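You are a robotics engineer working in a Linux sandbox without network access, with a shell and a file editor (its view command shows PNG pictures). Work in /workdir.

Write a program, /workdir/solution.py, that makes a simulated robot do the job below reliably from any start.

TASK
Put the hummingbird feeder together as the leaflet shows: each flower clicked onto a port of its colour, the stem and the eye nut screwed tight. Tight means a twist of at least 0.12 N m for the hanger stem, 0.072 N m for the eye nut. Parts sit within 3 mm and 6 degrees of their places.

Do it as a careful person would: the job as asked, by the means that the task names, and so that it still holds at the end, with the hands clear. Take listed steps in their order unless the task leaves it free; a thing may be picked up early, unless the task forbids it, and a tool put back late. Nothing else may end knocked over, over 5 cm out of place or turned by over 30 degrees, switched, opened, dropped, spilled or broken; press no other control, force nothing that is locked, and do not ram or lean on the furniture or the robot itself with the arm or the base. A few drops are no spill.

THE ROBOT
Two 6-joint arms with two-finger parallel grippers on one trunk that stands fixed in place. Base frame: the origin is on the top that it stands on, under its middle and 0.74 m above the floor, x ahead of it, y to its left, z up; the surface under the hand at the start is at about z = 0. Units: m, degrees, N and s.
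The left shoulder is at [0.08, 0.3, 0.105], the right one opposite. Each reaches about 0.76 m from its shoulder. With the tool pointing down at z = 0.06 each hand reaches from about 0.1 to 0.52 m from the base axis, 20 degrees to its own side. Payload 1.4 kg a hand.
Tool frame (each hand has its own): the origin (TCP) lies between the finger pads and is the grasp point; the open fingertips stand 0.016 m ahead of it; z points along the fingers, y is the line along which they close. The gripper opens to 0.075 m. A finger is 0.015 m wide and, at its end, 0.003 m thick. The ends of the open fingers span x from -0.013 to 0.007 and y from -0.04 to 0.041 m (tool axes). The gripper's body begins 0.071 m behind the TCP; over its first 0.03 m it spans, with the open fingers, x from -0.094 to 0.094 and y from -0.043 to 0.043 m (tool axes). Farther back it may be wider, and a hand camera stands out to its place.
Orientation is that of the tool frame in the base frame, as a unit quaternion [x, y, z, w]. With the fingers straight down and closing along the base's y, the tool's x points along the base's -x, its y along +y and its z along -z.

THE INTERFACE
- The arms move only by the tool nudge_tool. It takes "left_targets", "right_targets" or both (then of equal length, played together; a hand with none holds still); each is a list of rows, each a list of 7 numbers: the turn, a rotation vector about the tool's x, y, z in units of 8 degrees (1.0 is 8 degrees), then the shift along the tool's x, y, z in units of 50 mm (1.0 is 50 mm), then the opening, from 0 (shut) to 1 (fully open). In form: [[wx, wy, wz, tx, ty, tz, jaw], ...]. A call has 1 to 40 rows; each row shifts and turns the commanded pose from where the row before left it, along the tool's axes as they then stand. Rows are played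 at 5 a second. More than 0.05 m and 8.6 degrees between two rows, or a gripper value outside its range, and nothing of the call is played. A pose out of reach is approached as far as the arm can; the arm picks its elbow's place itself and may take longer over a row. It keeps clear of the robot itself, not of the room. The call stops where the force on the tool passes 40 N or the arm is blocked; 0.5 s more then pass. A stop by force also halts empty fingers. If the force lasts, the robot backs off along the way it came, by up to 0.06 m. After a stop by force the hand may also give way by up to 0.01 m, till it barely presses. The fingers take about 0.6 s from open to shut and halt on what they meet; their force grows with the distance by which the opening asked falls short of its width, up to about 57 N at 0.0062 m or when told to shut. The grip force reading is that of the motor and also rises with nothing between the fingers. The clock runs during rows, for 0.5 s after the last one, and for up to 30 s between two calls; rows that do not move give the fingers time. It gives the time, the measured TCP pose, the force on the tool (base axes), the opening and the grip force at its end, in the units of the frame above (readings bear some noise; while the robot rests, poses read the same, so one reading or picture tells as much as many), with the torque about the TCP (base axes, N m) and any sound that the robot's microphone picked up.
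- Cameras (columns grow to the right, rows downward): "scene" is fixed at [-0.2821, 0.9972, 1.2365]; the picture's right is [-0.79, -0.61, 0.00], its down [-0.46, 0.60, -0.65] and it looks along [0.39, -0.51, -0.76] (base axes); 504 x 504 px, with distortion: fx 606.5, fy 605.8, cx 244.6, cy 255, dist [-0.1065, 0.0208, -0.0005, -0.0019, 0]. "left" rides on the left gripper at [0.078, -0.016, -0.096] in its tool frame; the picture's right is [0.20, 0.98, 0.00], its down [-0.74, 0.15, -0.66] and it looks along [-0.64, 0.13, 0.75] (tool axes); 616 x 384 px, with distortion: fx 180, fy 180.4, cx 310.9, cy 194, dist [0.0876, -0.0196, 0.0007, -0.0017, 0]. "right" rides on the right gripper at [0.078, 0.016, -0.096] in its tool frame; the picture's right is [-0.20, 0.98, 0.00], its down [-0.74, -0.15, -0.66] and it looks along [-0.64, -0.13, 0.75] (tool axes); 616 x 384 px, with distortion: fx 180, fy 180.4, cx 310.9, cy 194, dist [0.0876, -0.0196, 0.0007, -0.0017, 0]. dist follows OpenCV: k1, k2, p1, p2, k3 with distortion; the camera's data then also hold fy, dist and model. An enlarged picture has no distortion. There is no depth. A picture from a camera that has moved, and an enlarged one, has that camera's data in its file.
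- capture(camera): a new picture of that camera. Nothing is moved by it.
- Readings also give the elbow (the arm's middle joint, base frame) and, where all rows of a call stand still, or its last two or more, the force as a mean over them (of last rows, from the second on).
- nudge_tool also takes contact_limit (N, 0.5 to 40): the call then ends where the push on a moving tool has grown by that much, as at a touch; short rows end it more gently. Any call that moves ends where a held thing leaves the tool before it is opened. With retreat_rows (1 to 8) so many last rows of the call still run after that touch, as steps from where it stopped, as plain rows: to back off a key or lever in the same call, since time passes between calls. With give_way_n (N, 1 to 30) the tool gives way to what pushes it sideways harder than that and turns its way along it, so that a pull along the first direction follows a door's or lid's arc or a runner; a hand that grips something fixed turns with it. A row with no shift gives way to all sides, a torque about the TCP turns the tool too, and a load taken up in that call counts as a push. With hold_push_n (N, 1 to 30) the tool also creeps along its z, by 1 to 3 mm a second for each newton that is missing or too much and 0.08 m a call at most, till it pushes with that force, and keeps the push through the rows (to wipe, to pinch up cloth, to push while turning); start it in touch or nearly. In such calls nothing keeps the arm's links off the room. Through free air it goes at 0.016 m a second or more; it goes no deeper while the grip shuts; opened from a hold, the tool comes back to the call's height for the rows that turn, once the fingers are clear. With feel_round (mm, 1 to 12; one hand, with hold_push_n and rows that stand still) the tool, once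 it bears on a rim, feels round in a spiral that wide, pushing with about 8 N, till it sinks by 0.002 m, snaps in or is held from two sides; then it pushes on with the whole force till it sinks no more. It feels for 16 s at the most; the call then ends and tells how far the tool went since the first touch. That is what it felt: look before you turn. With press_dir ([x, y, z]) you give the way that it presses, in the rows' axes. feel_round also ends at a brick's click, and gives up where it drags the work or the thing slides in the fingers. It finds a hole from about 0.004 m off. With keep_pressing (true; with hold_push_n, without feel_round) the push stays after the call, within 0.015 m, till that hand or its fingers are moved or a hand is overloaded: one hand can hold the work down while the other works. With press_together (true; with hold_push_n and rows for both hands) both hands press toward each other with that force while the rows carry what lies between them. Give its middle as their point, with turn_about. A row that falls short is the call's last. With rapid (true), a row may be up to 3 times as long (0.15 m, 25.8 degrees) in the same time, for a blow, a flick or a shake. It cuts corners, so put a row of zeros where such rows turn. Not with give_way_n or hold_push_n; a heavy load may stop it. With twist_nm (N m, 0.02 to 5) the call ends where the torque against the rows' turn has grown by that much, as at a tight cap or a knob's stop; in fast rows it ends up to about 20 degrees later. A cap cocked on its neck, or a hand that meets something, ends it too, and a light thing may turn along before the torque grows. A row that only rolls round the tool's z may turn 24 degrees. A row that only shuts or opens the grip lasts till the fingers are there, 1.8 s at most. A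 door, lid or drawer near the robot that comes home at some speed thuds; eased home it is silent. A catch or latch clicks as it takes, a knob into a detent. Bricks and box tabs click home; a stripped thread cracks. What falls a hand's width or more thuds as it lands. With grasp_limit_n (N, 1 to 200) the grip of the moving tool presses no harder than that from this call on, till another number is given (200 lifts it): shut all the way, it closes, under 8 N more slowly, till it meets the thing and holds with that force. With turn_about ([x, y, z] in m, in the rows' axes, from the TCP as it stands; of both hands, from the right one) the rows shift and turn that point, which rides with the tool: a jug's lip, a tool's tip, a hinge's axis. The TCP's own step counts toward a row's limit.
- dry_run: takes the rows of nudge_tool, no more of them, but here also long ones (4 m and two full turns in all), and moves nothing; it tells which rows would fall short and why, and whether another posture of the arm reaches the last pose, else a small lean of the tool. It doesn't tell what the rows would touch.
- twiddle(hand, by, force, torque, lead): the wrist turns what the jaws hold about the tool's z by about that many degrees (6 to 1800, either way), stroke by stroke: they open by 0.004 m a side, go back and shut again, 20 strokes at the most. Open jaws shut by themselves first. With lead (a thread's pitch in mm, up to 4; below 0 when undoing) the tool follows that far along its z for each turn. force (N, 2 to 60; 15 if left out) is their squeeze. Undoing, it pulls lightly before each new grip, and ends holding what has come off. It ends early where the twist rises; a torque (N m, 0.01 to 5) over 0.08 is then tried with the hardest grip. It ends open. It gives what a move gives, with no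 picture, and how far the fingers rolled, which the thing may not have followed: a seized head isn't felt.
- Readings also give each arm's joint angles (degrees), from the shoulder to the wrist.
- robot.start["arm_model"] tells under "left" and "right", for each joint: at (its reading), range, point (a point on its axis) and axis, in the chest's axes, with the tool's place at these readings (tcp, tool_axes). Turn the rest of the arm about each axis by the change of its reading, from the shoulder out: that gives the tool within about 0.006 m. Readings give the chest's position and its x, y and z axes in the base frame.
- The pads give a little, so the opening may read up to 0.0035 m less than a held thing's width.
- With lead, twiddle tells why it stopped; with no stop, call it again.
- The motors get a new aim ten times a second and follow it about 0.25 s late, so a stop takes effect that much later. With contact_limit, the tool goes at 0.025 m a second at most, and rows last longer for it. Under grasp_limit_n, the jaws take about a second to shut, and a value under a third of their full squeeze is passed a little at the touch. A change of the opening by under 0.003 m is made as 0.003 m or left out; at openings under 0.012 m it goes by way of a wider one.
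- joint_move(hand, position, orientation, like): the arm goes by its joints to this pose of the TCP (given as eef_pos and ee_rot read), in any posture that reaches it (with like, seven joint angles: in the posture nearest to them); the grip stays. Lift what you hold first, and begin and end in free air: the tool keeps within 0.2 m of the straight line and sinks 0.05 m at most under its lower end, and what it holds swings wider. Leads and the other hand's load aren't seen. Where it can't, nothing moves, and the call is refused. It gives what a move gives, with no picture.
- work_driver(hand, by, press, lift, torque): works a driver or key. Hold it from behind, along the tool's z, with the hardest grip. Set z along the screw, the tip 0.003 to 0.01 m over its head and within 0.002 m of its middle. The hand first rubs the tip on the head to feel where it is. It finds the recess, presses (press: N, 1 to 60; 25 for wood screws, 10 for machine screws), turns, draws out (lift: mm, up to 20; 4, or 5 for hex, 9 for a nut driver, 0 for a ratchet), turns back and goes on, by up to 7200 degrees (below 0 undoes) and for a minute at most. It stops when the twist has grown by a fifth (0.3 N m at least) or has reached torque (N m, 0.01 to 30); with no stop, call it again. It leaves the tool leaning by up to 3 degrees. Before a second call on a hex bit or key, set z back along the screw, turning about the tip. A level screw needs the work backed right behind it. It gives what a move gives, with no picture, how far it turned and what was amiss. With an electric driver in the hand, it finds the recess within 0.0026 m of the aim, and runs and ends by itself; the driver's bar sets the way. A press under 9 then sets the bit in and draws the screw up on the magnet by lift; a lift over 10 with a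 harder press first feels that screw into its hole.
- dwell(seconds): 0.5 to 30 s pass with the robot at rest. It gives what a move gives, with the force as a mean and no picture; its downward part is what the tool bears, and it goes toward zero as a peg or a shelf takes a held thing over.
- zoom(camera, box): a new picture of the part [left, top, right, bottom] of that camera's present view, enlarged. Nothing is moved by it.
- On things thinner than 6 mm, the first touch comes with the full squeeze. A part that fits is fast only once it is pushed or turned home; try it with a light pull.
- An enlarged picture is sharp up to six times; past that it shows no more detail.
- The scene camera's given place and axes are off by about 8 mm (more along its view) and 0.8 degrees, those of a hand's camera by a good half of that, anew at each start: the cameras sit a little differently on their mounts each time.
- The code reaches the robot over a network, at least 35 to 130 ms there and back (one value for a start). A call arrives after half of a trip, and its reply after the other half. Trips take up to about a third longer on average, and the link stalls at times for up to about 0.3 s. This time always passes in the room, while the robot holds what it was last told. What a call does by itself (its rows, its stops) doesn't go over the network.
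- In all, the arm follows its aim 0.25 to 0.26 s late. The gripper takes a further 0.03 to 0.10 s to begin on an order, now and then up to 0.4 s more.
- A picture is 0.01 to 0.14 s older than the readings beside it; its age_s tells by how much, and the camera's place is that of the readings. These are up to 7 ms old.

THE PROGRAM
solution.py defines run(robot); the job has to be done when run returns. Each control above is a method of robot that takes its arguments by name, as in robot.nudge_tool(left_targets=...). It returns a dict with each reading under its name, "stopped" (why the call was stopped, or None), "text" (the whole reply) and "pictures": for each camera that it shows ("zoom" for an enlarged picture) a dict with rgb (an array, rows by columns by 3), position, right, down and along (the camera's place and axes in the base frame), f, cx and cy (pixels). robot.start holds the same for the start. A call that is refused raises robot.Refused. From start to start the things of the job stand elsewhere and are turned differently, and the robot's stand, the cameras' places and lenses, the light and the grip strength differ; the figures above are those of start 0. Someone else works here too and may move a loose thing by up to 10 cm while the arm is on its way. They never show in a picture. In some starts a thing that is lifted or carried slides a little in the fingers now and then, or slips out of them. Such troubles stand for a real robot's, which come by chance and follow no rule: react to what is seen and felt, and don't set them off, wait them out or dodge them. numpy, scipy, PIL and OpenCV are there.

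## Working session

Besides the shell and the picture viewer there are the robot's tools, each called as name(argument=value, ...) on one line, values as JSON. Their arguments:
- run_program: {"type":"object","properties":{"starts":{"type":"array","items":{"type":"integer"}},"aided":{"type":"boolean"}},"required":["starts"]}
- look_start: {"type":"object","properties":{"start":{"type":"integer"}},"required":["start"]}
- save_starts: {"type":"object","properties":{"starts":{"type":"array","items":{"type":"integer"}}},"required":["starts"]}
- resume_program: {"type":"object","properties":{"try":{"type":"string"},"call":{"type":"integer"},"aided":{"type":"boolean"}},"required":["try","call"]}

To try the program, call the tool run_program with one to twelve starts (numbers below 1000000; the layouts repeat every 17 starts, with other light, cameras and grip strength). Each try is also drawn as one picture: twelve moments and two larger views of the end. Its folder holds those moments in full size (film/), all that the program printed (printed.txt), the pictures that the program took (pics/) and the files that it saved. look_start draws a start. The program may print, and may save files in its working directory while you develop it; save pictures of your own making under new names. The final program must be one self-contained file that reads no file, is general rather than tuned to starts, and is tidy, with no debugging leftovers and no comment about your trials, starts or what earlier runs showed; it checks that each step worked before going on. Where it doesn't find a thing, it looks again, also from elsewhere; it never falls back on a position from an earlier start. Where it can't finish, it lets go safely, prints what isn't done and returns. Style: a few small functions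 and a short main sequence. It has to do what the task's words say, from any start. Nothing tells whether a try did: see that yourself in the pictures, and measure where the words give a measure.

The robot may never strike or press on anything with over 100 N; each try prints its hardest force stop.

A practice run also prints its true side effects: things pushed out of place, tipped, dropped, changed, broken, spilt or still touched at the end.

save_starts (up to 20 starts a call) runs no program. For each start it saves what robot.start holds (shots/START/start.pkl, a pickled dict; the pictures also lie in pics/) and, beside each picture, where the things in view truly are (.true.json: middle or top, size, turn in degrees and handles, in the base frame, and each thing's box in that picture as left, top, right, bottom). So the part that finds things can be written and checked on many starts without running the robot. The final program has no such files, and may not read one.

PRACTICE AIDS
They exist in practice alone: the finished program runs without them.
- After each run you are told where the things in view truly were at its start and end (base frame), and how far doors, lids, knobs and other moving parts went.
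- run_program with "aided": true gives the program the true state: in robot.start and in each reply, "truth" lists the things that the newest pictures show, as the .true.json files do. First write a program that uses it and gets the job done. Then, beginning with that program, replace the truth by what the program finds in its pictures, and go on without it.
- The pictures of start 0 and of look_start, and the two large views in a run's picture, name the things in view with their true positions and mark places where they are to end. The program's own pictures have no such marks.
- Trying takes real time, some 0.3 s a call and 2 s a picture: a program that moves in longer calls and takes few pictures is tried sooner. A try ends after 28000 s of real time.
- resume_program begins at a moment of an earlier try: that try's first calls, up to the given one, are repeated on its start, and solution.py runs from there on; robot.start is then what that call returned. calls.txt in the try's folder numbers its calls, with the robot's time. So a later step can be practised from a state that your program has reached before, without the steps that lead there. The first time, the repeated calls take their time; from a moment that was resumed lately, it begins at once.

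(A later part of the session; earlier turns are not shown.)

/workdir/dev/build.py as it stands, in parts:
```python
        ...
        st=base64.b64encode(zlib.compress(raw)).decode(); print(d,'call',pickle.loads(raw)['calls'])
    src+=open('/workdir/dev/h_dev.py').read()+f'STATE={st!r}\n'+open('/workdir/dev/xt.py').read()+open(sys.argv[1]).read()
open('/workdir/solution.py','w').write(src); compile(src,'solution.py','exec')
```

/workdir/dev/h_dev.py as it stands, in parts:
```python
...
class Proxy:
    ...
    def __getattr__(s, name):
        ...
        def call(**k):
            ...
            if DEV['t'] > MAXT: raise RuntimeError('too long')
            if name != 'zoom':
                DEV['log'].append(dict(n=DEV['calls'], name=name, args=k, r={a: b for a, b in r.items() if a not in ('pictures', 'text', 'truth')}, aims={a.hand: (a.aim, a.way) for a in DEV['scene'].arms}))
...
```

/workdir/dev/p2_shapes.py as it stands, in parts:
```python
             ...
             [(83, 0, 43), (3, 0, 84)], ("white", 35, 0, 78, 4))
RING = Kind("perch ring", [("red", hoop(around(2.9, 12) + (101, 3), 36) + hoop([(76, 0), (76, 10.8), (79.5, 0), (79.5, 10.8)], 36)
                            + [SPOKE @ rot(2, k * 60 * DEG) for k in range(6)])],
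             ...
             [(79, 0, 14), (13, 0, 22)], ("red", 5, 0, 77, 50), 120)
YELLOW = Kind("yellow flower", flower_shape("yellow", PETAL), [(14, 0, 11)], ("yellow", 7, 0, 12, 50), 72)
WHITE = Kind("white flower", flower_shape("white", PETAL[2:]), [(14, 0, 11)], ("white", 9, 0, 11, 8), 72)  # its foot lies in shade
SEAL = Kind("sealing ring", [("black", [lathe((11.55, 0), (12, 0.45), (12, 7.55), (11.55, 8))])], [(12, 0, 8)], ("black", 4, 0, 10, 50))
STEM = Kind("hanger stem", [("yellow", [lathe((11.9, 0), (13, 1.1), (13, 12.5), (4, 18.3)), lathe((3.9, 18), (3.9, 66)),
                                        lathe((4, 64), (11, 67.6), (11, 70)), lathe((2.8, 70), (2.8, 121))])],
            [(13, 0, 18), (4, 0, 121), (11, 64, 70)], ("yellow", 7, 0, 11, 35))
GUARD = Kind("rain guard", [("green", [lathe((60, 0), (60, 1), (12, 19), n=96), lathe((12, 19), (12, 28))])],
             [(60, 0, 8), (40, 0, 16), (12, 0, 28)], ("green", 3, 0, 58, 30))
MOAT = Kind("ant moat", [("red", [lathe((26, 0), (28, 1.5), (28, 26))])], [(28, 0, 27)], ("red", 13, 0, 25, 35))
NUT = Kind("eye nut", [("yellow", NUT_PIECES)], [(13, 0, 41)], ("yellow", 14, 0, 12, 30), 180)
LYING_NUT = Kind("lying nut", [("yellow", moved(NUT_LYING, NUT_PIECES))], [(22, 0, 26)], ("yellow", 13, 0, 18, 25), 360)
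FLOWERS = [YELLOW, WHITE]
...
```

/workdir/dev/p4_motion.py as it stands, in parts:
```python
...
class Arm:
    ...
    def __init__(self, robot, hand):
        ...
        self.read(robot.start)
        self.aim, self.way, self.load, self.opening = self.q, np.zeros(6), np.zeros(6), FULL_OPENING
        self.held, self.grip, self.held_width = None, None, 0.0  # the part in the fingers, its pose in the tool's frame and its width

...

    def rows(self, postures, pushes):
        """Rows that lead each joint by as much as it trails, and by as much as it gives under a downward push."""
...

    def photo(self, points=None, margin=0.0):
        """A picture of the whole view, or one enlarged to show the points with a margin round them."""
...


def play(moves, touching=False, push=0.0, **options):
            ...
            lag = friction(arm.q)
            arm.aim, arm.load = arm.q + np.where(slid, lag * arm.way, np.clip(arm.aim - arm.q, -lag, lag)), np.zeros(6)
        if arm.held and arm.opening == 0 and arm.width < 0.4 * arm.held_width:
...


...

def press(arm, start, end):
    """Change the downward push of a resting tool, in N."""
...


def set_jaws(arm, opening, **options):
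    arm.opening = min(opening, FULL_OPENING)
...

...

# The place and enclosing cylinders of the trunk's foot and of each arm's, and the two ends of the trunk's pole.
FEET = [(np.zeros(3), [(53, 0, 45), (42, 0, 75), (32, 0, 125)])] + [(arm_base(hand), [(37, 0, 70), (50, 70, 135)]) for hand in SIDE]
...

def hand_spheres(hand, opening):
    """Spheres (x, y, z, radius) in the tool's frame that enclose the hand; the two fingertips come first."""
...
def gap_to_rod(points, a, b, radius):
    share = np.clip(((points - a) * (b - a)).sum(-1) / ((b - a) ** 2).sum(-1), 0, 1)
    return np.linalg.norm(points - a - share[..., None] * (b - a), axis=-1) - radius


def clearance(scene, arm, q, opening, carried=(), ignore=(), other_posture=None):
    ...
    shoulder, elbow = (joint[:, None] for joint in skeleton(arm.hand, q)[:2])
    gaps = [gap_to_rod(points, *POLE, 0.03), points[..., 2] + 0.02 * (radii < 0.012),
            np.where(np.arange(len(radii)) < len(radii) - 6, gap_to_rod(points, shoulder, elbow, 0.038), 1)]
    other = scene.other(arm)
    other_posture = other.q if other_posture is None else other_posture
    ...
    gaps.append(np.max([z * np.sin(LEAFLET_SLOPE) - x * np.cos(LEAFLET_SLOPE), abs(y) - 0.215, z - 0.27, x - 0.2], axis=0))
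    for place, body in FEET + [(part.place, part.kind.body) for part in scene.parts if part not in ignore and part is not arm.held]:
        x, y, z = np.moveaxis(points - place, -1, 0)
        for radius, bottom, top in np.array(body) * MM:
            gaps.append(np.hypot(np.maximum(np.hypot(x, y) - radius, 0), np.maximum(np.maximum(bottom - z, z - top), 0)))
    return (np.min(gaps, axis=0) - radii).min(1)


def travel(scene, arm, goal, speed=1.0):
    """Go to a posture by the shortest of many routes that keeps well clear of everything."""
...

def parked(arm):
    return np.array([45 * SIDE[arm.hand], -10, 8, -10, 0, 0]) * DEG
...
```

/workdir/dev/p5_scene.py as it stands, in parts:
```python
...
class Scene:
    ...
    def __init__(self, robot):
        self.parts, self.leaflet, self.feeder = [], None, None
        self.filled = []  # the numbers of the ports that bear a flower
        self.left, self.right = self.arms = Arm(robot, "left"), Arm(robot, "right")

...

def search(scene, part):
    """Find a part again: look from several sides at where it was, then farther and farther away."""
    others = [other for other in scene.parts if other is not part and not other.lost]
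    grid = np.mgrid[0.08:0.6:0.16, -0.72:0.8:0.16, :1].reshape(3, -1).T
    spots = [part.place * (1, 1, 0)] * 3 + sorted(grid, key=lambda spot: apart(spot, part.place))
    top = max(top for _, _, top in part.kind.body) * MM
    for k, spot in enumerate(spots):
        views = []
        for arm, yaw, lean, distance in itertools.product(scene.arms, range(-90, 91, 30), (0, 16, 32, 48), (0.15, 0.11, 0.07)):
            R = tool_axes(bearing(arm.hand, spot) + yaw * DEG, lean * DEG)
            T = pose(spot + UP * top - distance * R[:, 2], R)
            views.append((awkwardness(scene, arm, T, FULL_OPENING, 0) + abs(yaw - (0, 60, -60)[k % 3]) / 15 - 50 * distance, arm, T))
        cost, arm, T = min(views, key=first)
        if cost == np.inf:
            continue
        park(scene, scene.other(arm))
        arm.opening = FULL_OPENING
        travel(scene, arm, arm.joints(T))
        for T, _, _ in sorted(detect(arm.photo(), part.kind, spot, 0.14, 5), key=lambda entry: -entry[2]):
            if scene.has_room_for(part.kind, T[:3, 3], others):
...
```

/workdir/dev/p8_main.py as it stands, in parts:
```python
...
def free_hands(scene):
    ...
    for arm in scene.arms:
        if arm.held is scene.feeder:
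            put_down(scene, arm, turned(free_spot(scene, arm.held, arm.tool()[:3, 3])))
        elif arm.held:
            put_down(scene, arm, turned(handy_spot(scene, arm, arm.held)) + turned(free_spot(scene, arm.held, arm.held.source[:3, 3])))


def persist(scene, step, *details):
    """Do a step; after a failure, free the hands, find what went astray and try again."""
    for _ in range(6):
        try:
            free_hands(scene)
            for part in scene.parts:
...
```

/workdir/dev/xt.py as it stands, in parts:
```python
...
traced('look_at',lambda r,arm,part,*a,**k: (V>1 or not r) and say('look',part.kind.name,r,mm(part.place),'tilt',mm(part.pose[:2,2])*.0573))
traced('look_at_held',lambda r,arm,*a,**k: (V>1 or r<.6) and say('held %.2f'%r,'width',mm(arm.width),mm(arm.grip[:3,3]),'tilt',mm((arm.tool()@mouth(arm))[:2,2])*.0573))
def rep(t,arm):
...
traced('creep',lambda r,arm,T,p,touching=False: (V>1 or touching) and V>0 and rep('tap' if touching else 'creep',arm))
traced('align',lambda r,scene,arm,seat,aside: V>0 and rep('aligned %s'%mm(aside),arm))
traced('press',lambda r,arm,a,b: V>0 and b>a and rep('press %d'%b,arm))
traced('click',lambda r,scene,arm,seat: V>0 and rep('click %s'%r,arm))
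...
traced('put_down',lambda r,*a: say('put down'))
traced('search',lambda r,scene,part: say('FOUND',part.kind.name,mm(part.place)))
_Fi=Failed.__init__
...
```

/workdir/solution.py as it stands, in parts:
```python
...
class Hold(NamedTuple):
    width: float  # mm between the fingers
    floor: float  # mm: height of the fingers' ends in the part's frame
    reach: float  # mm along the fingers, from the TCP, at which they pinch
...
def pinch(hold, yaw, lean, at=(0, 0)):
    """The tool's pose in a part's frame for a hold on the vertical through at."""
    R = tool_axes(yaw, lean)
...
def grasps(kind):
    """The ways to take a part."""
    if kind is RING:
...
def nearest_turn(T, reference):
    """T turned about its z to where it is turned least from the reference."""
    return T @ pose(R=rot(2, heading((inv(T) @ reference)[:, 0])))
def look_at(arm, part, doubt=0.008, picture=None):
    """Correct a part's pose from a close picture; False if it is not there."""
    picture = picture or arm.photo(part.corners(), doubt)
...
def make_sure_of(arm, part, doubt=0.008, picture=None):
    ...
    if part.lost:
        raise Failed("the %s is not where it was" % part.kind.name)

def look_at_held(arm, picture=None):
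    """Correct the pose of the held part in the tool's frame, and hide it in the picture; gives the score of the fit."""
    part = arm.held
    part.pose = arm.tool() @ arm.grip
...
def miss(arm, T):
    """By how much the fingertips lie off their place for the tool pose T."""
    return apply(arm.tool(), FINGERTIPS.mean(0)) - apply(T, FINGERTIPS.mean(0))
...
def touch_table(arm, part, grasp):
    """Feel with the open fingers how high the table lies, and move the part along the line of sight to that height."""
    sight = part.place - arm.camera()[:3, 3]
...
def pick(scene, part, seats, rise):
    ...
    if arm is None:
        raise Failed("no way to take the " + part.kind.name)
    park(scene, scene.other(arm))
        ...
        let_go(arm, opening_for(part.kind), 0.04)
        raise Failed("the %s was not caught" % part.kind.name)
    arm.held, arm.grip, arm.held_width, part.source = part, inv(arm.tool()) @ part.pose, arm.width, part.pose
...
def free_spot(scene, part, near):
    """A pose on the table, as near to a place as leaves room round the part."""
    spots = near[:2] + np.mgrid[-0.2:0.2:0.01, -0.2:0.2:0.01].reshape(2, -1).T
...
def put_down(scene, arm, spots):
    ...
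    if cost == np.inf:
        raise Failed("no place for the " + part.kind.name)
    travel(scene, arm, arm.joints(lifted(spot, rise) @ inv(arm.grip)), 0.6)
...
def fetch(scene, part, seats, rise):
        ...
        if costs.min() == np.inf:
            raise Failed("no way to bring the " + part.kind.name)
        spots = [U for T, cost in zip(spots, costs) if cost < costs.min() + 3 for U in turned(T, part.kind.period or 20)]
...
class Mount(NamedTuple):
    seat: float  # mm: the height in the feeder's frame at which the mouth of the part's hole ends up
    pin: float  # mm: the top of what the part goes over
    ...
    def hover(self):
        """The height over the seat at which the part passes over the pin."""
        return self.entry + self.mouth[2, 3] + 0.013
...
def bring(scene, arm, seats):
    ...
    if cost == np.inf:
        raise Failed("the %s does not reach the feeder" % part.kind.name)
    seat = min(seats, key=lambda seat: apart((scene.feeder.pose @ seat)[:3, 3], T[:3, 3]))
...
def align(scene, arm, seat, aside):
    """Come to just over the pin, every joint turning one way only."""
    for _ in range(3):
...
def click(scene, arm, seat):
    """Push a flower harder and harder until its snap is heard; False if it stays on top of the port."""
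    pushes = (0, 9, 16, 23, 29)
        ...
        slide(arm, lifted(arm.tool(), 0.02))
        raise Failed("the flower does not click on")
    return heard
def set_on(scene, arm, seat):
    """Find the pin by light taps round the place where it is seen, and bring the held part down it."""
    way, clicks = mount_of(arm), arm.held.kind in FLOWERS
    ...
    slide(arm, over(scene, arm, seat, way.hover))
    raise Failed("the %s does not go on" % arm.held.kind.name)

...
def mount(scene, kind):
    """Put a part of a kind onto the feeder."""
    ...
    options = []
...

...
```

```bash
cd /workdir/dev; python3 - <<'E'
def sub(f,a,b,n=1):
    s=open(f).read(); assert s.count(a)>=1,(f,a); assert n==0 or s.count(a)==n,(f,a,s.count(a)); open(f,'w').write(s.replace(a,b))
def cut(f,a,b,new):
    s=open(f).read(); i=s.index(a); j=s.index(b,i) if b else len(s); open(f,'w').write(s[:i]+new+s[j:])
f='p4_motion.py'
sub(f,'''        self.aim, self.way, self.load, self.opening = self.q, np.zeros(6), np.zeros(6), FULL_OPENING
''','''        self.aim, self.way, self.push, self.opening = self.q, np.zeros(6), 0.0, FULL_OPENING
''')
cut(f,'    def rows(self','    def photo(','''    def row(self, aim):
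        """The row from the present aim to another."""
        step = inv(forward(self.hand, self.aim)) @ forward(self.hand, aim)
        return np.r_[turn_vector(step[:3, :3]) / (8 * DEG), step[:3, 3] / 0.05, self.opening / FULL_OPENING].tolist()

    def rows(self, postures, pushes):
        """Rows that lead each joint by as much as it trails, and by as much as it gives under a downward push."""
        rest, rows = self.q, []
        for q, push in zip(postures, np.broadcast_to(pushes, len(postures))):
            moving, give = (abs(q - rest) > 0.1 * DEG) | ((q - rest) * self.way > 0.01 * DEG), yielding(self.hand, q, -UP)
            self.way, rest = np.where(moving, np.sign(q - rest), self.way), np.where(moving, q, rest)
            aim = np.where(moving, q + friction(q) * self.way, self.aim - give * self.push) + give * push
            rows.append(self.row(aim))
            self.aim, self.push = aim, push
        return rows

    def may_be_at(self, T):
        """Whether the robot finds the tool pose clear of its own body."""
        return "no clear posture" not in self.robot.dry_run(**{self.hand + "_targets": [self.row(self.joints(T))]})["text"]

''')
sub(f,'''arm.aim, arm.load = arm.q + np.where(slid, lag * arm.way, np.clip(arm.aim - arm.q, -lag, lag)), np.zeros(6)''','''arm.aim, arm.push = arm.q + np.where(slid, lag * arm.way, np.clip(arm.aim - arm.q, -lag, lag)), 0.0''')
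cut(f,'def press(','def set_jaws','''def press(arm, push):
    """Change the downward push of a resting tool, in N."""
    pushes = np.r_[np.linspace(arm.push, push, 2 + int(abs(push - arm.push) / 4)), push]
    return play({arm: [arm.q] * len(pushes)}, True, pushes, rapid=True)


''')
cut(f,'# The place and enclosing cylinders','def hand_spheres','''# The robot's fixed parts, with the room that it keeps round them, as rods: two ends and a radius.
STANDS = [((0, 0, 0), (0, 0, 0.034), 0.055), ((0.01, 0, 0.1), (-0.19, 0, 0.56), 0.03)] + [
    (arm_base(hand) + a, arm_base(hand) + b, radius) for hand in SIDE
    for a, b, radius in [((0, 0, 0), (0, 0, 0.068), 0.07), ((0, -0.07, 0.018), (0, 0.07, 0.018), 0.04)]]


''')
sub(f,'''    share = np.clip(((points - a) * (b - a)).sum(-1) / ((b - a) ** 2).sum(-1), 0, 1)
    return np.linalg.norm(points - a - share[..., None] * (b - a), axis=-1) - radius
''','''    rod = np.subtract(b, a)
    share = np.clip(((points - a) * rod).sum(-1) / (rod ** 2).sum(-1), 0, 1)
    return np.linalg.norm(points - a - share[..., None] * rod, axis=-1) - radius
''')
sub(f,'''    gaps = [gap_to_rod(points, *POLE, 0.03), points[..., 2] + 0.02 * (radii < 0.012),
            np.where(np.arange(len(radii)) < len(radii) - 6, gap_to_rod(points, shoulder, elbow, 0.038), 1)]
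''','''    gaps = [gap_to_rod(points, *rod) + 0.02 * (radii == 0) for rod in STANDS] + [points[..., 2] + 0.02 * (radii < 0.012)]
    gaps.append(np.where(np.arange(len(radii)) < len(radii) - 6, gap_to_rod(points, shoulder, elbow, 0.038), 1))
''')
sub(f,'''    for place, body in FEET + [(part.place, part.kind.body) for part in scene.parts if part not in ignore and part is not arm.held]:
        x, y, z = np.moveaxis(points - place, -1, 0)
        for radius, bottom, top in np.array(body) * MM:
            gaps.append(np.hypot(np.maximum(np.hypot(x, y) - radius, 0), np.maximum(np.maximum(bottom - z, z - top), 0)))
''','''    for part in set(scene.parts) - {arm.held, *ignore}:
        x, y, z = np.moveaxis(points - part.place, -1, 0)
        for radius, bottom, top in np.array(part.kind.body) * MM:
            gaps.append(np.hypot(np.maximum(np.hypot(x, y) - radius, 0), np.maximum(np.maximum(bottom - z, z - top), 0)))
''')
cut(f,'def travel(','def parked','''def free_route(scene, arm, goal, room):
    """The shortest of many routes to a posture that keeps the given room, or else the one that comes nearest to that."""
    carried = part_spheres(arm.held.kind, arm.grip) if arm.held else ()
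    ends = clearance(scene, arm, [arm.q, goal], arm.opening, carried)

    def shortfall(route):
        path = paced(arm.hand, [arm.q, *route], 0.4)
        tips = arm.tool(path)[:, :3, 3]
        wanted = np.min([ends[k] - 0.002 + 0.25 * np.linalg.norm(tips - arm.tool(q)[:3, 3], axis=1) for k, q in enumerate((arm.q, goal))], axis=0)
        return (np.minimum(wanted, room) - clearance(scene, arm, path, arm.opening, carried)).max(initial=0)

    routes = [[goal]]
    for size in np.linspace(0.03, 1, 150):
        rise = size * (np.array([0, -25, -12, 10, 0, 0]) + scene.random.normal(size=(2, 6)) * (12, 15, 15, 20, 8, 30)) * DEG
        share = np.sort(scene.random.random(2) * 2 - 0.5).clip(0, 1)[:, None]
        routes.append([*np.clip(arm.q + (goal - arm.q) * share + rise, JOINT_LOW, JOINT_HIGH), goal])
    best = np.inf, None
    for route in routes:
        best = min(best, (shortfall(route), route), key=first)
        if best[0] <= 0:
            break
    if best[0] > room - 0.01:
        raise Failed("no free way for the %s arm" % arm.hand)
    return best[1]


def travel(scene, arm, goal, speed=1.0):
    """Go to a posture round whatever is in the way, more widely if the robot holds the arm up."""
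    for room in (0.025, 0.04, 0.055):
        sweep({arm: free_route(scene, arm, goal, room)}, speed)
        if abs(arm.q - goal).max() < 5 * DEG:
            return
    raise Failed("the %s arm is held up" % arm.hand)


''')
f='p5_scene.py'
sub(f,'''        self.filled = []  # the numbers of the ports that bear a flower
''','''        self.free_ports = list(range(len(PORTS)))
        self.random, self.setbacks = np.random.default_rng(0), 0  # plans vary more with each failure of a step
''')
cut(f,'def search(',None,'''def search(scene, part):
    """Find a part again by looking down from one side after another, first round where it was."""
    others = [other for other in scene.parts if other is not part and not other.lost]
    kinds = [NUT, LYING_NUT] if part.kind in (NUT, LYING_NUT) else [part.kind]
    views = [(arm, look_out(azimuth, roll)) for arm in scene.arms for azimuth in range(-100, 101, 25) for roll in (-90, 0, 90)]
    views = [(arm, q) for arm, q in views if clearance(scene, arm, q, FULL_OPENING, other_posture=parked(scene.other(arm))) > 0.015]
    views.sort(key=lambda view: apart(apply(view[0].tool(view[1]), (0.02, 0, 0.2)), part.place))
    pictures = []
    for arm, q in views[:6] + views[6::3]:
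        park(scene, scene.other(arm))
        arm.opening = FULL_OPENING
        travel(scene, arm, q)
        pictures.append(arm.photo())
        for found in gather(scene, pictures, kinds, others):
            if len(pictures) > 4 or apart(found.place, part.place) < 0.2:
                part.kind, part.pose, part.lost = found.kind, found.pose, False
                return
    raise Failed("the %s cannot be found" % part.kind.name)
''')
E
cat > p6_pick.py <<'E'


# ------------------------------------------------------------------- picking


class Hold(NamedTuple):
    width: float  # mm between the fingers
    floor: float  # mm: height of the fingers' ends in the part's frame
    reach: float  # mm along the fingers, from the TCP, at which they pinch
    force: float = 200


class Goal(NamedTuple):
    poses: list  # where a part may be set down
    rise: float = 0.03  # m of free way over them
    lean: float = 44  # degrees by which the tool may lean there


HOLDS = {"perch ring": Hold(6, -1, 13), "cover": Hold(26, 8, 9), "basin": Hold(6, 68, 8), "yellow flower": Hold(26.5, 2, 12),
         "white flower": Hold(26.5, 2, 12), "sealing ring": Hold(24, 1, 13, 10), "hanger stem": Hold(22, 61, 8),
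         "rain guard": Hold(24, 19.5, 12), "ant moat": Hold(56, 10, 8, 25), "lying nut": Hold(26, 4, 8), "eye nut": Hold(26, 1.5, 12)}
FINGER_ENDS = np.array([[5, 0, 16], [-4, 0, 16], [-12, 0, 3]]) * MM
GAP = 0.014  # by which the open fingers clear a part


def pinch(hold, yaw, lean, at=(0, 0)):
    """The tool's pose in a part's frame for a hold on the vertical through at."""
    R = tool_axes(yaw, lean)
    tip = R @ [0.001, 0, hold.reach * MM]
    return pose([at[0] - tip[0], at[1] - tip[1], hold.floor * MM - (FINGER_ENDS @ R[2]).min()], R)


def grasps(kind):
    """The ways to take a part."""
    if kind is RING:
        spots = [(a + side, rot(2, a * DEG)[:2, 0] * 0.101) for a in np.add.outer(np.arange(0, 360, 60), (20, 40)).ravel() for side in (90, -90)]
    elif kind is LYING_NUT:
        spots = [(a, (-0.007, 0)) for a in (0, 180)]
    else:
        spots = [(a, (0, 0)) for a in (range(18, 360, 36) if kind.period == 72 else range(0, 360, 20))]
    return [pinch(HOLDS[kind.name], yaw * DEG, lean * DEG, at) for yaw, at in spots for lean in range(-32, 41, 8)]


def opening_for(kind):
    return min(HOLDS[kind.name].width * MM + GAP, FULL_OPENING)


def turned(T, step=20):
    return [T @ pose(R=rot(2, a * DEG)) for a in range(0, 360, step)]


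def best_end(scene, arm, part, grip, goal):
    """Cost and pose of the place at which the arm best sets down a part that it holds."""
    tools = np.array(goal.poses) @ inv(grip)
    costs = [awkwardness(scene, arm, T, opening_for(part.kind), goal.rise, ignore=[part, scene.feeder])
             if slant(-T[:3, 2]) < goal.lean * DEG else np.inf for T in tools]
    return min(costs), goal.poses[np.argmin(costs)]


def plans(scene, part, T, goal):
    """Cost, arm and grasp of the ways that suit both a part lying at T and its goal, the best first."""
    options = [(awkwardness(scene, arm, T @ grasp, opening_for(part.kind), ignore=[part]) + 3 * scene.setbacks * scene.random.random(), arm, grasp)
               for arm in scene.arms for grasp in grasps(part.kind)]
    found = [(np.inf, None, None)]
    for cost, arm, grasp in sorted(options, key=first):
        if cost < found[0][0]:
            found = sorted([*found, (cost + best_end(scene, arm, part, inv(grasp), goal)[0], arm, grasp)], key=first)
    return [plan for plan in found if plan[0] < np.inf]


def upright(T):
    return pose(T[:3, 3], rot(2, heading(T[:, 0])))


def nearest_turn(T, reference):
    """T turned about its z to where it is turned least from the reference."""
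    return T @ pose(R=rot(2, heading((inv(T) @ reference)[:, 0])))


def look_at(arm, part, doubt=0.008, picture=None):
    """Correct a part's pose from a close picture; False if it is not there."""
    picture = picture or arm.photo(part.corners(), doubt)
    guess, spread = upright(part.pose), (doubt, doubt, doubt / 3, 0.01, 0.01, 0.3)
    T, _, score = match(picture, part.kind, guess, spread, doubt) if doubt > 0.005 else fit(picture, part.kind.shape, guess, spread, doubt)
    if part.kind in FLOWERS:
        T, _, score = centre_on_dot(picture, upright(T), doubt)
    if score > 0.45:
        part.pose = T if part.kind.period else nearest_turn(T, guess)
    return score > 0.45


def make_sure_of(arm, part, doubt=0.008, picture=None):
    part.lost = not look_at(arm, part, doubt, picture)
    if part.lost:
        raise Failed("the %s is not where it was" % part.kind.name)


def felt(kind):
    """Whether a part is so small that its height is felt rather than seen."""
    return 0 < HOLDS[kind.name].floor < 3


def look_at_held(arm, picture=None, lifted_yet=True):
    """Correct the pose of the held part in the tool's frame, and hide it in the picture; gives the score of the fit.
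    Where a small part shows nearer or farther after it was lifted, it has slid up or down in the fingers."""
    part = arm.held
    part.pose = before = arm.tool() @ arm.grip
    picture = picture or arm.photo(part.corners(), 0.005)
    spread = (0.003, 0.003, 0.0001, 0.003, 0.003, 0.1) if felt(part.kind) else (0.003, 0.003, 0.002, 0.03, 0.03, 0.1)
    T, _, score = centre_on_dot(picture, before, 0.005) if part.kind in FLOWERS else fit(picture, part.kind.shape, before, spread, 0.005)
    if felt(part.kind) and lifted_yet:
        sight = T[:3, 3] + UP * 0.009 - picture.camera[:3, 3]
        T[:3, 3] += sight * np.dot((before - T)[:2, 3], sight[:2]) / np.dot(sight[:2], sight[:2])
    if score > 0.45:
        part.pose, arm.grip = T, inv(arm.tool()) @ T
    picture.hide(pieces_of(part.kind.shape), part.pose)
    return score


def miss(arm, T):
    """By how much the fingertips lie off their place for the tool pose T."""
    return apply(arm.tool(), FINGERTIPS.mean(0)) - apply(T, FINGERTIPS.mean(0))


def settle(arm, T, tolerance=0.0012, tries=3):
    for _ in range(tries):
        slide(arm, T)
        if np.linalg.norm(miss(arm, T)) < tolerance:
            break


def touch_table(arm, part, grasp):
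    """Feel with the open fingers how high the table lies, and move the part along the line of sight to that height."""
    sight = part.place - arm.camera()[:3, 3]
    slide(arm, lifted(part.pose @ grasp, -0.008), 0.15, touching=True)
    part.pose[:3, 3] += sight / sight[2] * (apply(arm.tool(), FINGER_ENDS)[:, 2].min() - part.place[2])


def choose_grasp(scene, part, goal):
    for _, arm, grasp in plans(scene, part, part.pose, goal)[:15]:
        park(scene, scene.other(arm))
        arm.opening = FULL_OPENING
        if arm.may_be_at(part.pose @ grasp):
            return arm, grasp
    raise Failed("no way to take the " + part.kind.name)


def pick(scene, part, goal):
    """Take a part so that it can be set down at its goal; gives the arm that holds it."""
    hold, planned = HOLDS[part.kind.name], part.pose
    arm, grasp = choose_grasp(scene, part, goal)
    travel(scene, arm, arm.joints(lifted(part.pose @ grasp, 0.04)))
    make_sure_of(arm, part)
    if slant(part.pose[:3, 0], planned[:3, 0]) > 20 * DEG:
        return pick(scene, part, goal)
    arm.opening = opening_for(part.kind)
    slide(arm, lifted(upright(part.pose) @ grasp, 0.016))
    make_sure_of(arm, part, 0.004)
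    part.pose = upright(part.pose)
    if felt(part.kind):
        touch_table(arm, part, grasp)
    settle(arm, part.pose @ grasp)
    set_jaws(arm, 0, grasp_limit_n=hold.force)
    if not -4.5 < arm.width / MM - hold.width < 3:
        let_go(arm, opening_for(part.kind), 0.04)
        raise Failed("the %s was not caught" % part.kind.name)
    arm.held, arm.grip, arm.held_width, part.source = part, inv(arm.tool()) @ part.pose, arm.width, part.pose
    if felt(part.kind):
        look_at_held(arm, lifted_yet=False)
    slide(arm, lifted(arm.tool(), 0.01 if part is scene.feeder else 0.03))
    if part is not scene.feeder:
        look_at_held(arm)
    return arm


def let_go(arm, opening, rise):
    arm.held = None
    set_jaws(arm, opening)
    slide(arm, lifted(arm.tool(), rise))


def free_spot(scene, part, near):
    """A pose on the table, as near to a place as leaves room round the part."""
    spots = near[:2] + np.mgrid[-0.2:0.2:0.01, -0.2:0.2:0.01].reshape(2, -1).T
    spots = np.insert(spots, 2, 0, axis=1)
    room = scene.room(spots, [other for other in scene.parts if other is not part]) - part.radius
    return pose(spots[np.argmin(np.linalg.norm(spots[:, :2] - near[:2], axis=1) + np.interp(room, (-0.1, 0.005, 0.01, 0.04), (9, 1, 0.1, 0)))])


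def handy_spots(scene, part):
    """A free spot in front of each arm."""
    return [free_spot(scene, part, arm_base(hand) + (0.28, 0, 0)) for hand in SIDE]


def put_down(scene, arm, goal):
    """Set the held part on the table; a nut that is set down steeply rights itself."""
    part = arm.held
    cost, spot = best_end(scene, arm, part, arm.grip, goal)
    if cost == np.inf:
        raise Failed("no place for the " + part.kind.name)
    travel(scene, arm, arm.joints(lifted(spot, 0.01 if part is scene.feeder else 0.03) @ inv(arm.grip)), 0.6)
    slide(arm, lifted(spot, -0.004) @ inv(arm.grip), 0.15, touching=True)
    part.pose = arm.tool() @ arm.grip
    if part.kind is LYING_NUT and slant(spot[:3, 2]) > 45 * DEG:
        part.kind, part.pose = NUT, part.pose @ NUT_LYING
    part.pose = upright(lifted(part.pose, -part.place[2]))
    let_go(arm, opening_for(part.kind), 0.04)
    make_sure_of(arm, part)


def fetch(scene, part, goal):
    """Pick a part for its goal; where it lies badly for that, first lay it down better."""
    if not plans(scene, part, part.pose, goal):
        spots = [T for spot in handy_spots(scene, part) for T in turned(spot, 30 if part.kind is LYING_NUT else 360)]
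        costs = [min(map(first, plans(scene, part, T, goal)), default=np.inf) for T in spots]
        if min(costs) == np.inf:
            raise Failed("no way to bring the " + part.kind.name)
        stop = Goal([U for T, cost in zip(spots, costs) if cost < min(costs) + 3 for U in turned(T, part.kind.period or 20)])
        put_down(scene, pick(scene, part, stop), stop)
    return pick(scene, part, goal)


def stand_up(scene, nut):
    tipped = pose(UP * 12 * MM, rot(1, -64 * DEG))
    goal = Goal([T @ tipped for spot in handy_spots(scene, nut) for T in turned(spot)])
    put_down(scene, fetch(scene, nut, goal), goal)
E
cat > p7_mount.py <<'E'


# ------------------------------------------------------------------ mounting


class Mount(NamedTuple):
    seat: float  # mm: the height in the feeder's frame at which the mouth of the part's hole ends up
    pin: float  # mm: the top of what the part goes over
    lean: float = 20  # degrees by which the tool may lean; beyond that the camera judges a small part's place badly
    thread: float = 0  # mm of the way that are screwed
    mouth: float = 0  # mm: the height of the mouth in the part's frame

    @property
    def entry(self):
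        return (self.pin - self.seat) * MM

    @property
    def hover(self):
        """The height over the seat at which the part passes over the pin."""
        return self.entry + (self.mouth + 13) * MM


MOUNTS = {"perch ring": Mount(30.3, 42.5, 44), "cover": Mount(42, 84, 44), "yellow flower": Mount(48, 56), "white flower": Mount(48, 56),
          "sealing ring": Mount(64, 84), "hanger stem": Mount(71.5, 84, 44, thread=4.4), "rain guard": Mount(141.5, 192.5, 44, mouth=14),
          "ant moat": Mount(155.5, 192.5, 44), "eye nut": Mount(181.5, 192.5, 44, thread=4.4)}
SCREW_HOLDS = {"hanger stem": Hold(22, 63, 8), "eye nut": Hold(26, 5, 12)}
RUN_UP = np.array([1.2, 1.5, 2, -3, -1.5, 0]) * DEG  # the joints' last stretch toward a pin
TAPS = np.array([(0, 0, 0), (1.4, 0, 0), (-1.4, 0, 0), (0, 1.3, 0), (0, -1.3, 0), (2.8, 0, 0), (-2.8, 0, 0)]) * MM
TIGHT = 0.25  # N m as read, of which less than 0.1 is the wrist's friction


def mount_of(arm):
    return MOUNTS[arm.held.kind.name]


def mouth(arm):
    """The pose of the mouth of the held part's hole in the tool's frame, with its x the way that the camera looks."""
    return nearest_turn(arm.grip @ pose(UP * mount_of(arm).mouth * MM), pose(R=TOOL_DOWN))


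def offset(scene, arm, seat):
    """Where the held part's mouth is, seen from a seat."""
    return (inv(scene.feeder.pose @ seat) @ arm.tool() @ mouth(arm))[:3, 3]


def over(scene, arm, seat, height):
    """The tool pose that holds the part over a seat."""
    return scene.feeder.pose @ seat @ pose(UP * height) @ inv(mouth(arm))


def photo_of_both(scene, arm, doubt):
    arm.held.pose = arm.tool() @ arm.grip
    picture = arm.photo(np.vstack([arm.held.corners(), scene.feeder.corners()]), doubt)
    look_at_held(arm, picture)
    return picture


def goal_on_feeder(scene, kind):
    way = MOUNTS[kind.name]
    places = [PORTS[k][1] for k in scene.free_ports if PORTS[k][0] + " flower" == kind.name] or [(0, 0)]
    poses = [T for at in places for T in turned(scene.feeder.pose @ pose(np.r_[at, way.seat - way.mouth] * MM))]
    return Goal(poses, way.hover, way.lean)


def bring(scene, arm):
    """Carry the held part to where the camera sees both it and the feeder; gives its seat in the feeder's frame."""
    part, way = arm.held, mount_of(arm)
    cost, T = best_end(scene, arm, part, arm.grip, goal_on_feeder(scene, part.kind))
    if cost == np.inf:
        raise Failed("the %s does not reach the feeder" % part.kind.name)
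    seat = inv(scene.feeder.pose) @ T @ inv(arm.grip) @ mouth(arm)
    above = over(scene, arm, seat, way.hover)
    aside = 1.4 * part.radius * (part.kind in (COVER, GUARD, MOAT))
    views = [pose(side * share * aside * unit(above[:3, 1] * (1, 1, 0))) @ above for share in (1, 0.5, 0) for side in (1, -1)]
    costs = [awkwardness(scene, arm, T, arm.width, 0, part_spheres(part.kind, arm.grip)) + k // 2 * 10 for k, T in enumerate(views)]
    travel(scene, arm, arm.joints(views[np.argmin(costs)] if min(costs) < np.inf else above), 0.7)
    make_sure_of(arm, scene.feeder, 0.01, photo_of_both(scene, arm, 0.01))
    if aside:
        slide(arm, over(scene, arm, seat, way.hover - 0.003))
    return seat


def align(scene, arm, seat):
    """Come to just over the pin, every joint turning one way only."""
    for _ in range(3):
        for share in (1, 0.6, 0.3, 0.1, 0):
            T = arm.tool(arm.joints(over(scene, arm, seat, mount_of(arm).entry + 0.002)) - share * RUN_UP)
            if share > 0.5:
                slide(arm, T)
            else:
                creep(arm, T, mouth(arm)[:3, 3])
            if share in (1, 0.3):
                look_at(arm, scene.feeder, 0.001 + 0.003 * share, photo_of_both(scene, arm, 0.004))
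        if apart(offset(scene, arm, seat), (0, 0)) < 0.001:
            break


def click(scene, arm, seat):
    """Push a flower harder and harder until its snap is heard; False if it stays on top of the port."""
    for push in (9, 16, 23, 29):
        heard = "snap" in press(arm, push)["text"]
        if heard or offset(scene, arm, seat)[2] > 0.0048:
            break
    press(arm, 0)
    if push > 9 and not heard:
        slide(arm, lifted(arm.tool(), 0.02))
        raise Failed("the flower does not click on")
    return heard


def sink(scene, arm, seat):
    """Lower a part that has found its pin; False if it stays on top of the pin or sticks on the way."""
    way = mount_of(arm)
    if offset(scene, arm, seat)[2] < way.entry - 0.0035:
        slide(arm, over(scene, arm, seat @ pose(offset(scene, arm, seat) * (1, 1, 0)), way.thread * MM - 0.005), 0.15, touching=True)
    return offset(scene, arm, seat)[2] < way.thread * MM + 0.003


def set_on(scene, arm, seat):
    """Find the pin by light taps round the place where it is seen, and bring the held part down it."""
    way, bring_down = mount_of(arm), click if arm.held.kind in FLOWERS else sink
    for aim in seat @ np.array([pose(tap) for tap in TAPS]):
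        align(scene, arm, aim)
        creep(arm, over(scene, arm, aim, way.entry - 0.007), mouth(arm)[:3, 3], touching=True)
        if bring_down(scene, arm, aim):
            return
        slide(arm, lifted(arm.tool(), way.entry + 0.008 - offset(scene, arm, seat)[2]))
    slide(arm, over(scene, arm, seat, way.hover))
    raise Failed("the %s does not go on" % arm.held.kind.name)


def grown(feeder, kind, T):
    """What the feeder looks like with a part of a kind at T. It may turn along with the screws, so from then on only round things count."""
    way, shape = MOUNTS[kind.name], [(colour, moved(T, pieces)) for colour, pieces in kind.shape]
    body = feeder.body + [(radius + apart(T[:3, 3], (0, 0)) / MM, bottom + T[2, 3] / MM, top + T[2, 3] / MM) for radius, bottom, top in kind.body]
    if kind in (COVER, SEAL, GUARD, MOAT):
        shape.append(("yellow", [lathe((2.8, np.vstack(pieces_of(shape))[:, 2].max() / MM), (2.8, way.pin))]))
    if kind is RING:
        return feeder._replace(shape=[feeder.shape[0], ("", shape[0][1]), feeder.shape[1]], body=body)
    if kind is COVER:
        return Kind(feeder.name, [shape[0], feeder.shape[1], *shape[1:]], body, ("red", 45, 0, 77, 50), 120)
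    if kind is STEM:
        feeder = feeder._replace(shape=[entry for entry in feeder.shape if apart(entry[1][0].mean(0), (0, 0)) < 0.01], period=0)
    if kind is NUT:
        shape = [("", [lathe((13, way.seat), (13, way.seat + 45))])]
    return feeder._replace(shape=feeder.shape + shape, body=body)


def mount(scene, kind):
    """Put a part of a kind onto the feeder."""
    feeder, way = scene.feeder, MOUNTS[kind.name]
    if kind is NUT and scene.of(LYING_NUT):
        stand_up(scene, *scene.of(LYING_NUT))
    part = min(scene.of(kind), key=lambda part: apart(part.place, feeder.place))
    arm = fetch(scene, part, goal_on_feeder(scene, kind))
    seat = bring(scene, arm)
    set_on(scene, arm, seat)
    T = nearest_turn(lifted(seat, -way.mouth * MM), inv(feeder.pose) @ arm.tool() @ arm.grip)
    if kind is COVER:
        feeder.pose, T = feeder.pose @ pose(R=T[:3, :3]), pose(T[:3, 3])
    feeder.kind = grown(feeder.kind, kind, T)
    scene.free_ports = [k for k in scene.free_ports if apart(PORTS[k][1] * MM, T[:3, 3]) > 0.01]
    scene.parts.remove(part)
    let_go(arm, opening_for(kind), min(way.hover, 0.04))
    look_at(arm, feeder, 0.005)


def centre_feeder(scene):
    """Move the feeder to where both hands reach all of it."""
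    spot = free_spot(scene, scene.feeder, np.array([0.24, 0.02]))
    if apart(scene.feeder.place, spot[:3, 3]) > 0.04:
        goal = Goal(turned(spot))
        put_down(scene, pick(scene, scene.feeder, goal), goal)


def widest_stroke(scene, axis, hold):
    """The arm and its grips on the axis, from first to last, that turn a screw farthest at a time."""
    options = []
    for arm, lean in itertools.product(scene.arms, (8, 16, 24, 32)):
        grips = [pinch(hold, bearing(arm.hand, axis[:3, 3]) + a * DEG, lean * DEG) for a in range(85, -86, -10)]
        grips = [grip for grip in grips if awkwardness(scene, arm, axis @ grip, 0.04, 0.008, ignore=[scene.feeder]) < np.inf]
        options.append((lean / 6 - len(grips), arm, grips))
    return min(options, key=first)[1:]


def twist(arm, postures, push):
    """Turn through the postures under a push that keeps the feeder from turning along; True once the screw is tight."""
    for chunk in np.array_split(postures, 3):
        torque = play({arm: [*chunk, chunk[-1]]}, True, push, rapid=True)[arm.hand + "_torque"][2]
        if torque > TIGHT:
            break
    press(arm, 0)
    return torque > TIGHT


def screw(scene, kind):
    """Screw a part that sits on its thread tight, stroke by stroke."""
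    feeder, hold, seat = scene.feeder, SCREW_HOLDS[kind.name], UP * MOUNTS[kind.name].seat * MM
    arm, grips = widest_stroke(scene, pose(apply(feeder.pose, seat)), hold)
    if len(grips) < 5:
        raise Failed("the %s is out of reach" % kind.name)
    park(scene, scene.other(arm))
    arm.opening = FULL_OPENING
    travel(scene, arm, arm.joints(pose(apply(feeder.pose, seat)) @ grips[0]), 0.7)
    make_sure_of(arm, feeder, 0.01)
    tight = False
    for turns in np.arange(0, 7, (len(grips) - 1) / 36):
        postures = [arm.joints(pose(apply(feeder.pose, seat)) @ grip) for grip in grips]
        sweep({arm: postures[:1]}, 0.3)
        set_jaws(arm, 0, grasp_limit_n=200)
        if not -4.5 < arm.width / MM - hold.width < 3:
            break
        expected, tight = tight or turns > 3, twist(arm, postures, 5 if turns < 5 else 8)
        if tight and expected:
            return set_jaws(arm, FULL_OPENING)
        set_jaws(arm, hold.width * MM + GAP)
        sweep({arm: postures[::-1]})
        look_at(arm, feeder, 0.006)
    set_jaws(arm, FULL_OPENING)
    raise Failed("the %s does not come tight" % kind.name)
E
python3 - <<'E'
def sub(f,a,b,n=1):
    s=open(f).read(); assert s.count(a)>=1,(f,a); assert n==0 or s.count(a)==n,(f,a,s.count(a)); open(f,'w').write(s.replace(a,b))
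f='/workdir/dev/p8_main.py'
sub(f,'''        if arm.held is scene.feeder:
            put_down(scene, arm, turned(free_spot(scene, arm.held, arm.tool()[:3, 3])))
        elif arm.held:
            put_down(scene, arm, turned(handy_spot(scene, arm, arm.held)) + turned(free_spot(scene, arm.held, arm.held.source[:3, 3])))
''','''        if arm.held:
            spots = [free_spot(scene, arm.held, arm.held.source[:3, 3])] + handy_spots(scene, arm.held)
            put_down(scene, arm, Goal([T for spot in spots[:1 if arm.held is scene.feeder else 3] for T in turned(spot)]))
''')
sub(f,'''    for _ in range(6):
        try:
''','''    for setbacks in range(7):
        scene.setbacks = setbacks
        try:
''')
f='/workdir/dev/xt.py'
sub(f,"traced('align',lambda r,scene,arm,seat,aside: V>0 and rep('aligned %s'%mm(aside),arm))","traced('align',lambda r,scene,arm,seat: V>0 and rep('aligned',arm))")
sub(f,"traced('press',lambda r,arm,a,b: V>0 and b>a and rep('press %d'%b,arm))","traced('press',lambda r,arm,b: V>0 and b>0 and rep('press %d'%b,arm))")
sub(f,"'tilt',mm((arm.tool()@mouth(arm))[:2,2])*.0573))","'tilt',mm((arm.tool()@arm.grip)[:2,2])*.0573))")
sub(f,"traced('search',","_mba=Arm.may_be_at\ndef _mb(s,T):\n    r=_mba(s,T)\n    if not r: say('GUARDED',s.hand,mm(T[:3,3]))\n    return r\nArm.may_be_at=_mb\ntraced('search',")
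f='/workdir/dev/h_dev.py'
sub(f,"if name != 'zoom':","if name not in ('zoom', 'dry_run'):")
E
cat > t18.py <<'E'
# offline planning test on true layouts
import dv
from dv import *
NAME={'nectar basin':BASIN,'perch ring':RING,'feeder cover':COVER,'sealing ring':SEAL,'rain guard':GUARD,'ant moat':MOAT,'yellow feeding flower':YELLOW,'white feeding flower':WHITE,'hanger stem':STEM,'eye nut':LYING_NUT}
class Fake:
    def __init__(s,n): s.start=pickle.load(open(f'/workdir/shots/{n}/start.pkl','rb'))
def scene_of(s):
    sc=Scene(Fake(s))
    for a in sc.arms: a.errors=np.zeros(18); a.q=parked(a)
    for t in truth(s):
        if t['name'] in NAME:
            k=NAME[t['name']]; sc.parts.append(Part(k,pose([*t['centre'][:2],0],rot(2,(t['yaw']+(-90 if k is LYING_NUT else 0))*DEG))))
        if t['name']=='leaflet': sc.leaflet=pose([*t['centre'][:2],0],rot(2,(t['yaw']+90)*DEG))@pose([-.0965,0,0])
    sc.feeder=sc.of(BASIN)[0]; return sc
def lean(T): return np.degrees(np.arcsin(-T[2,0]))
def fpick(sc,part,goal):
    P=plans(sc,part,part.pose,goal)
    if not P: raise Failed('no way '+part.kind.name)
    c,a,g=P[0]; a.held,a.grip=part,inv(g); gap=clearance(sc,a,a.joints(part.pose@g),opening_for(part.kind),ignore=[part],other_posture=parked(sc.other(a)))[0]
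    out.append('%s:%s%.0f/%.0f%s'%(part.kind.name.split()[-1][:2] if 'flower' not in part.kind.name else part.kind.name[0],a.hand[0],c,lean(g),'g%.0f'%(gap*1e3) if gap<.008 else '')); return a
def fput(sc,a,goal):
    part=a.held; c,T=best_end(sc,a,part,a.grip,goal); out[-1]+='>%.0f'%lean(T@inv(a.grip)); a.held=None; part.pose=T
    if part.kind is LYING_NUT and slant(T[:3,2])>.8: part.kind,part.pose=NUT,upright(T@NUT_LYING); part.pose[2,3]=0
def fbring(sc,a):
    c,T=best_end(sc,a,a.held,a.grip,goal_on_feeder(sc,a.held.kind)); seat=inv(sc.feeder.pose)@T@inv(a.grip)@mouth(a); a.q=a.joints(T@inv(a.grip))
    m=joint_margin([a.joints(over(sc,a,seat,mount_of(a).entry+.002))-RUN_UP,a.q])
    if m<4: out[-1]+='m%.0f'%m
    return seat
def flet(a,*_): a.held=None; a.q=parked(a)
dv.pick,dv.put_down,dv.bring,dv.set_on,dv.let_go,dv.look_at=fpick,fput,fbring,lambda *a:0,flet,lambda *a:1
if __name__=='__main__':
  for s in map(int,sys.argv[1:]):
    sc=scene_of(s); f=sc.feeder; out=[]; t0=time.time()
    for st in STEPS[:-1]:
      try:
        if st[0] is screw:
            a,g=widest_stroke(sc,pose(apply(f.pose,UP*MOUNTS[st[1].name].seat*MM)),SCREW_HOLDS[st[1].name]); out.append('<%s%d>'%(a.hand[0],len(g)))
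        elif st[0] is centre_feeder or sc.of(st[1]) or (st[1] is NUT and sc.of(LYING_NUT)): st[0](sc,*st[1:])
      except Failed as e: out.append('FAILED[%s]'%e)
    print(s,'%.0fs'%(time.time()-t0),*out,flush=True)
E
(python3 t18.py 0 1 2 3 4 5 6 7 8 > /tmp/p1.txt 2>&1 & python3 t18.py 9 10 11 12 13 14 15 16 > /tmp/p2.txt 2>&1; wait; cat /tmp/p1.txt /tmp/p2.txt)
```

```text
0 7s ri:l0/-0 co:l2/-0 ba:l0/-0>-0 y:r0/-0 y:r1/-0 y:r6/40>40 y:r2/-0 w:l1/8 w:r0/-0 w:r1/-0 ri:l0/-0 st:l2/16 <l18> gu:l3/24 mo:r3/24 nu:l6/40>40 nu:l6/-24>40 nu:l3/24 <l14>
1 7s ri:r0/-0 co:r0/-0 ba:r1/8>8 y:r0/-0 y:r0/-0 y:r4/32>32 y:r2/-0 FAILED[no way white flower] FAILED[no way white flower] FAILED[no way white flower] ri:l0/-0 st:l2/16 <l18> gu:r4/24 mo:r3/24 nu:r5/40>-24 nu:r3/24 <l14>
2 6s ri:l0/-0 co:r1/8 y:r0/-0 y:r2/-0 y:r2/16 w:l0/-0 w:r7/-8g-0 w:r3/16 ri:l0/-0 st:l2/16 <l18> gu:r4/32 mo:r4/32 nu:l6/-24>40 nu:l3/24 <l14>
3 6s ri:r0/-0 co:r1/-0 ba:r1/8>8 y:r0/-0 y:r0/-0 y:r7/40>40 y:r2/-0 w:r0/-0 w:r4/32>32 w:r1/-0 w:r2/8 ri:l2/-0 st:l2/16 <l18> gu:r4/32 mo:r3/24 nu:l5/-32>32 nu:l3/24 <l14>
4 7s ri:r0/-0 co:r0/-0 ba:r1/8>8 y:r2/-0 y:r0/-0 y:r2/16 w:r0/-0 w:r1/-0 w:r5/32>32 w:r2/-0 ri:l0/-0 st:l2/16 <l18> gu:r4/24 mo:r3/24 nu:l10/32g2>-32 nu:l3/24 <l14>
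5 8s ri:l0/-0 co:l0/-0 ba:l0/-0>-0 y:r0/-0 y:r2/-0 w:r1/8 w:r2/16 w:r4/16 ri:l2/16 st:l2/8 <l18> gu:l4/24 mo:l3/24 nu:l6/40>40 nu:l6/-24>40 nu:l3/24 <l14>
6 7s ri:l1/-0 co:r0/-0 ba:r1/8>8 y:r5/32>32 y:r0/-0 y:r1/-0 y:r1/-0 w:r2/-0 w:r0/-0 w:r2/-0 st:l2/16 <l18> gu:r4/24 mo:r4/32 nu:l4/-0g6>-0 nu:l5/40>-24 nu:l3/24 <l14>
7 6s ri:l0/-0 co:r0/-0 ba:r1/8>8 y:r0/-0 y:r0/-0 y:r2/16 w:r5/16 w:r4/-8 w:r1/-0 ri:l1/-0 st:l2/16 <l18> gu:r4/24 mo:r3/24 nu:l13/24g3>-40 nu:l3/24 <l14>
8 6s ri:l0/-0 co:l0/-0 ba:l0/-0>-0 y:r5/32>32 y:r0/-0 y:r5/16 w:l2/8 w:l3/-0 w:r3/16 st:l2/16 <l18> gu:l6/40 mo:r3/24 nu:l4/-0>-0 nu:l5/40>-24 nu:l3/24 <l14>
9 5s ri:r0/-0 co:r0/-0 ba:r1/8>8 y:r0/-0 y:r1/-0 y:r2/16 w:r0/-0 w:r0/-0 w:r2/-0 ri:l0/-0 st:l2/16 <l18> gu:r4/24 mo:r3/24 nu:l5/-32>32 nu:l3/24 <l14>
10 6s ri:l0/-0 co:l0/-0 ba:l0/-0>-0 y:r0/-0 y:r0/-0 y:r2/-0 w:r1/-0 w:r1/-0 w:r1/-0 ri:l0/-0 st:l4/32 <l18> gu:l3/24 mo:r4/24 nu:l5/-32>32 nu:l3/24 <l14>
11 6s ri:l0/-0 co:r0/-0 ba:r1/8>8 y:r0/-0 y:r2/16 w:r0/-0 w:r1/-0 w:r2/-0 ri:l0/-0 st:l2/16 <l18> gu:r4/24 mo:r4/24 nu:l2/8>8 nu:l6/-24>40 nu:l3/24 <l14>
12 6s ri:l0/-0 co:r1/8 y:r0/-0 y:r0/-0 y:r5/16 w:r0/-0 w:r2/-0 w:r4/16 ri:l2/-0 st:l2/16 <l16> gu:r4/24 mo:r3/24 nu:l5/-32>32 nu:l3/24 <l12>
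13 6s ri:r1/-0 co:r0/-0 ba:r1/8>8 y:r0/-0 y:r0/-0 y:r2/-0 w:r5/8 w:r1/-0 w:r2/16 ri:r4/-0 st:l2/16 <l18> gu:r5/32 mo:r3/24 nu:l5/40>-24 nu:l3/24 <l14>
14 6s ri:l0/-0 co:l0/-0 ba:l0/-0>-0 y:r1/-8 w:l1/-0 w:r1/-0 w:r4/-0g6 ri:l9/-16 st:l2/16 <l18> gu:l3/24 mo:r3/24 nu:l1/-0>-0 nu:l5/-24>40 nu:l3/24 <l14>
15 6s ri:l0/-0 co:r0/-0 ba:r1/8>8 y:r0/-0 y:r0/-0 y:r1/8 w:r0/-0 w:r0/-0 w:r5/-0 ri:l2/-0 st:l2/16 <l18> gu:r4/24 mo:r3/24 nu:l8/-32g5>32 nu:l3/24 <l14>
16 6s ri:r0/-0 co:r0/-0 ba:r1/8>8 y:r0/-0 y:r1/-0 y:r1/-0 w:r3/16 w:r1/-0 ri:l0/-0 st:l2/16 <l18> gu:r4/24 mo:r3/24 nu:l11/32g0>-32 nu:l3/24 <l14>
```

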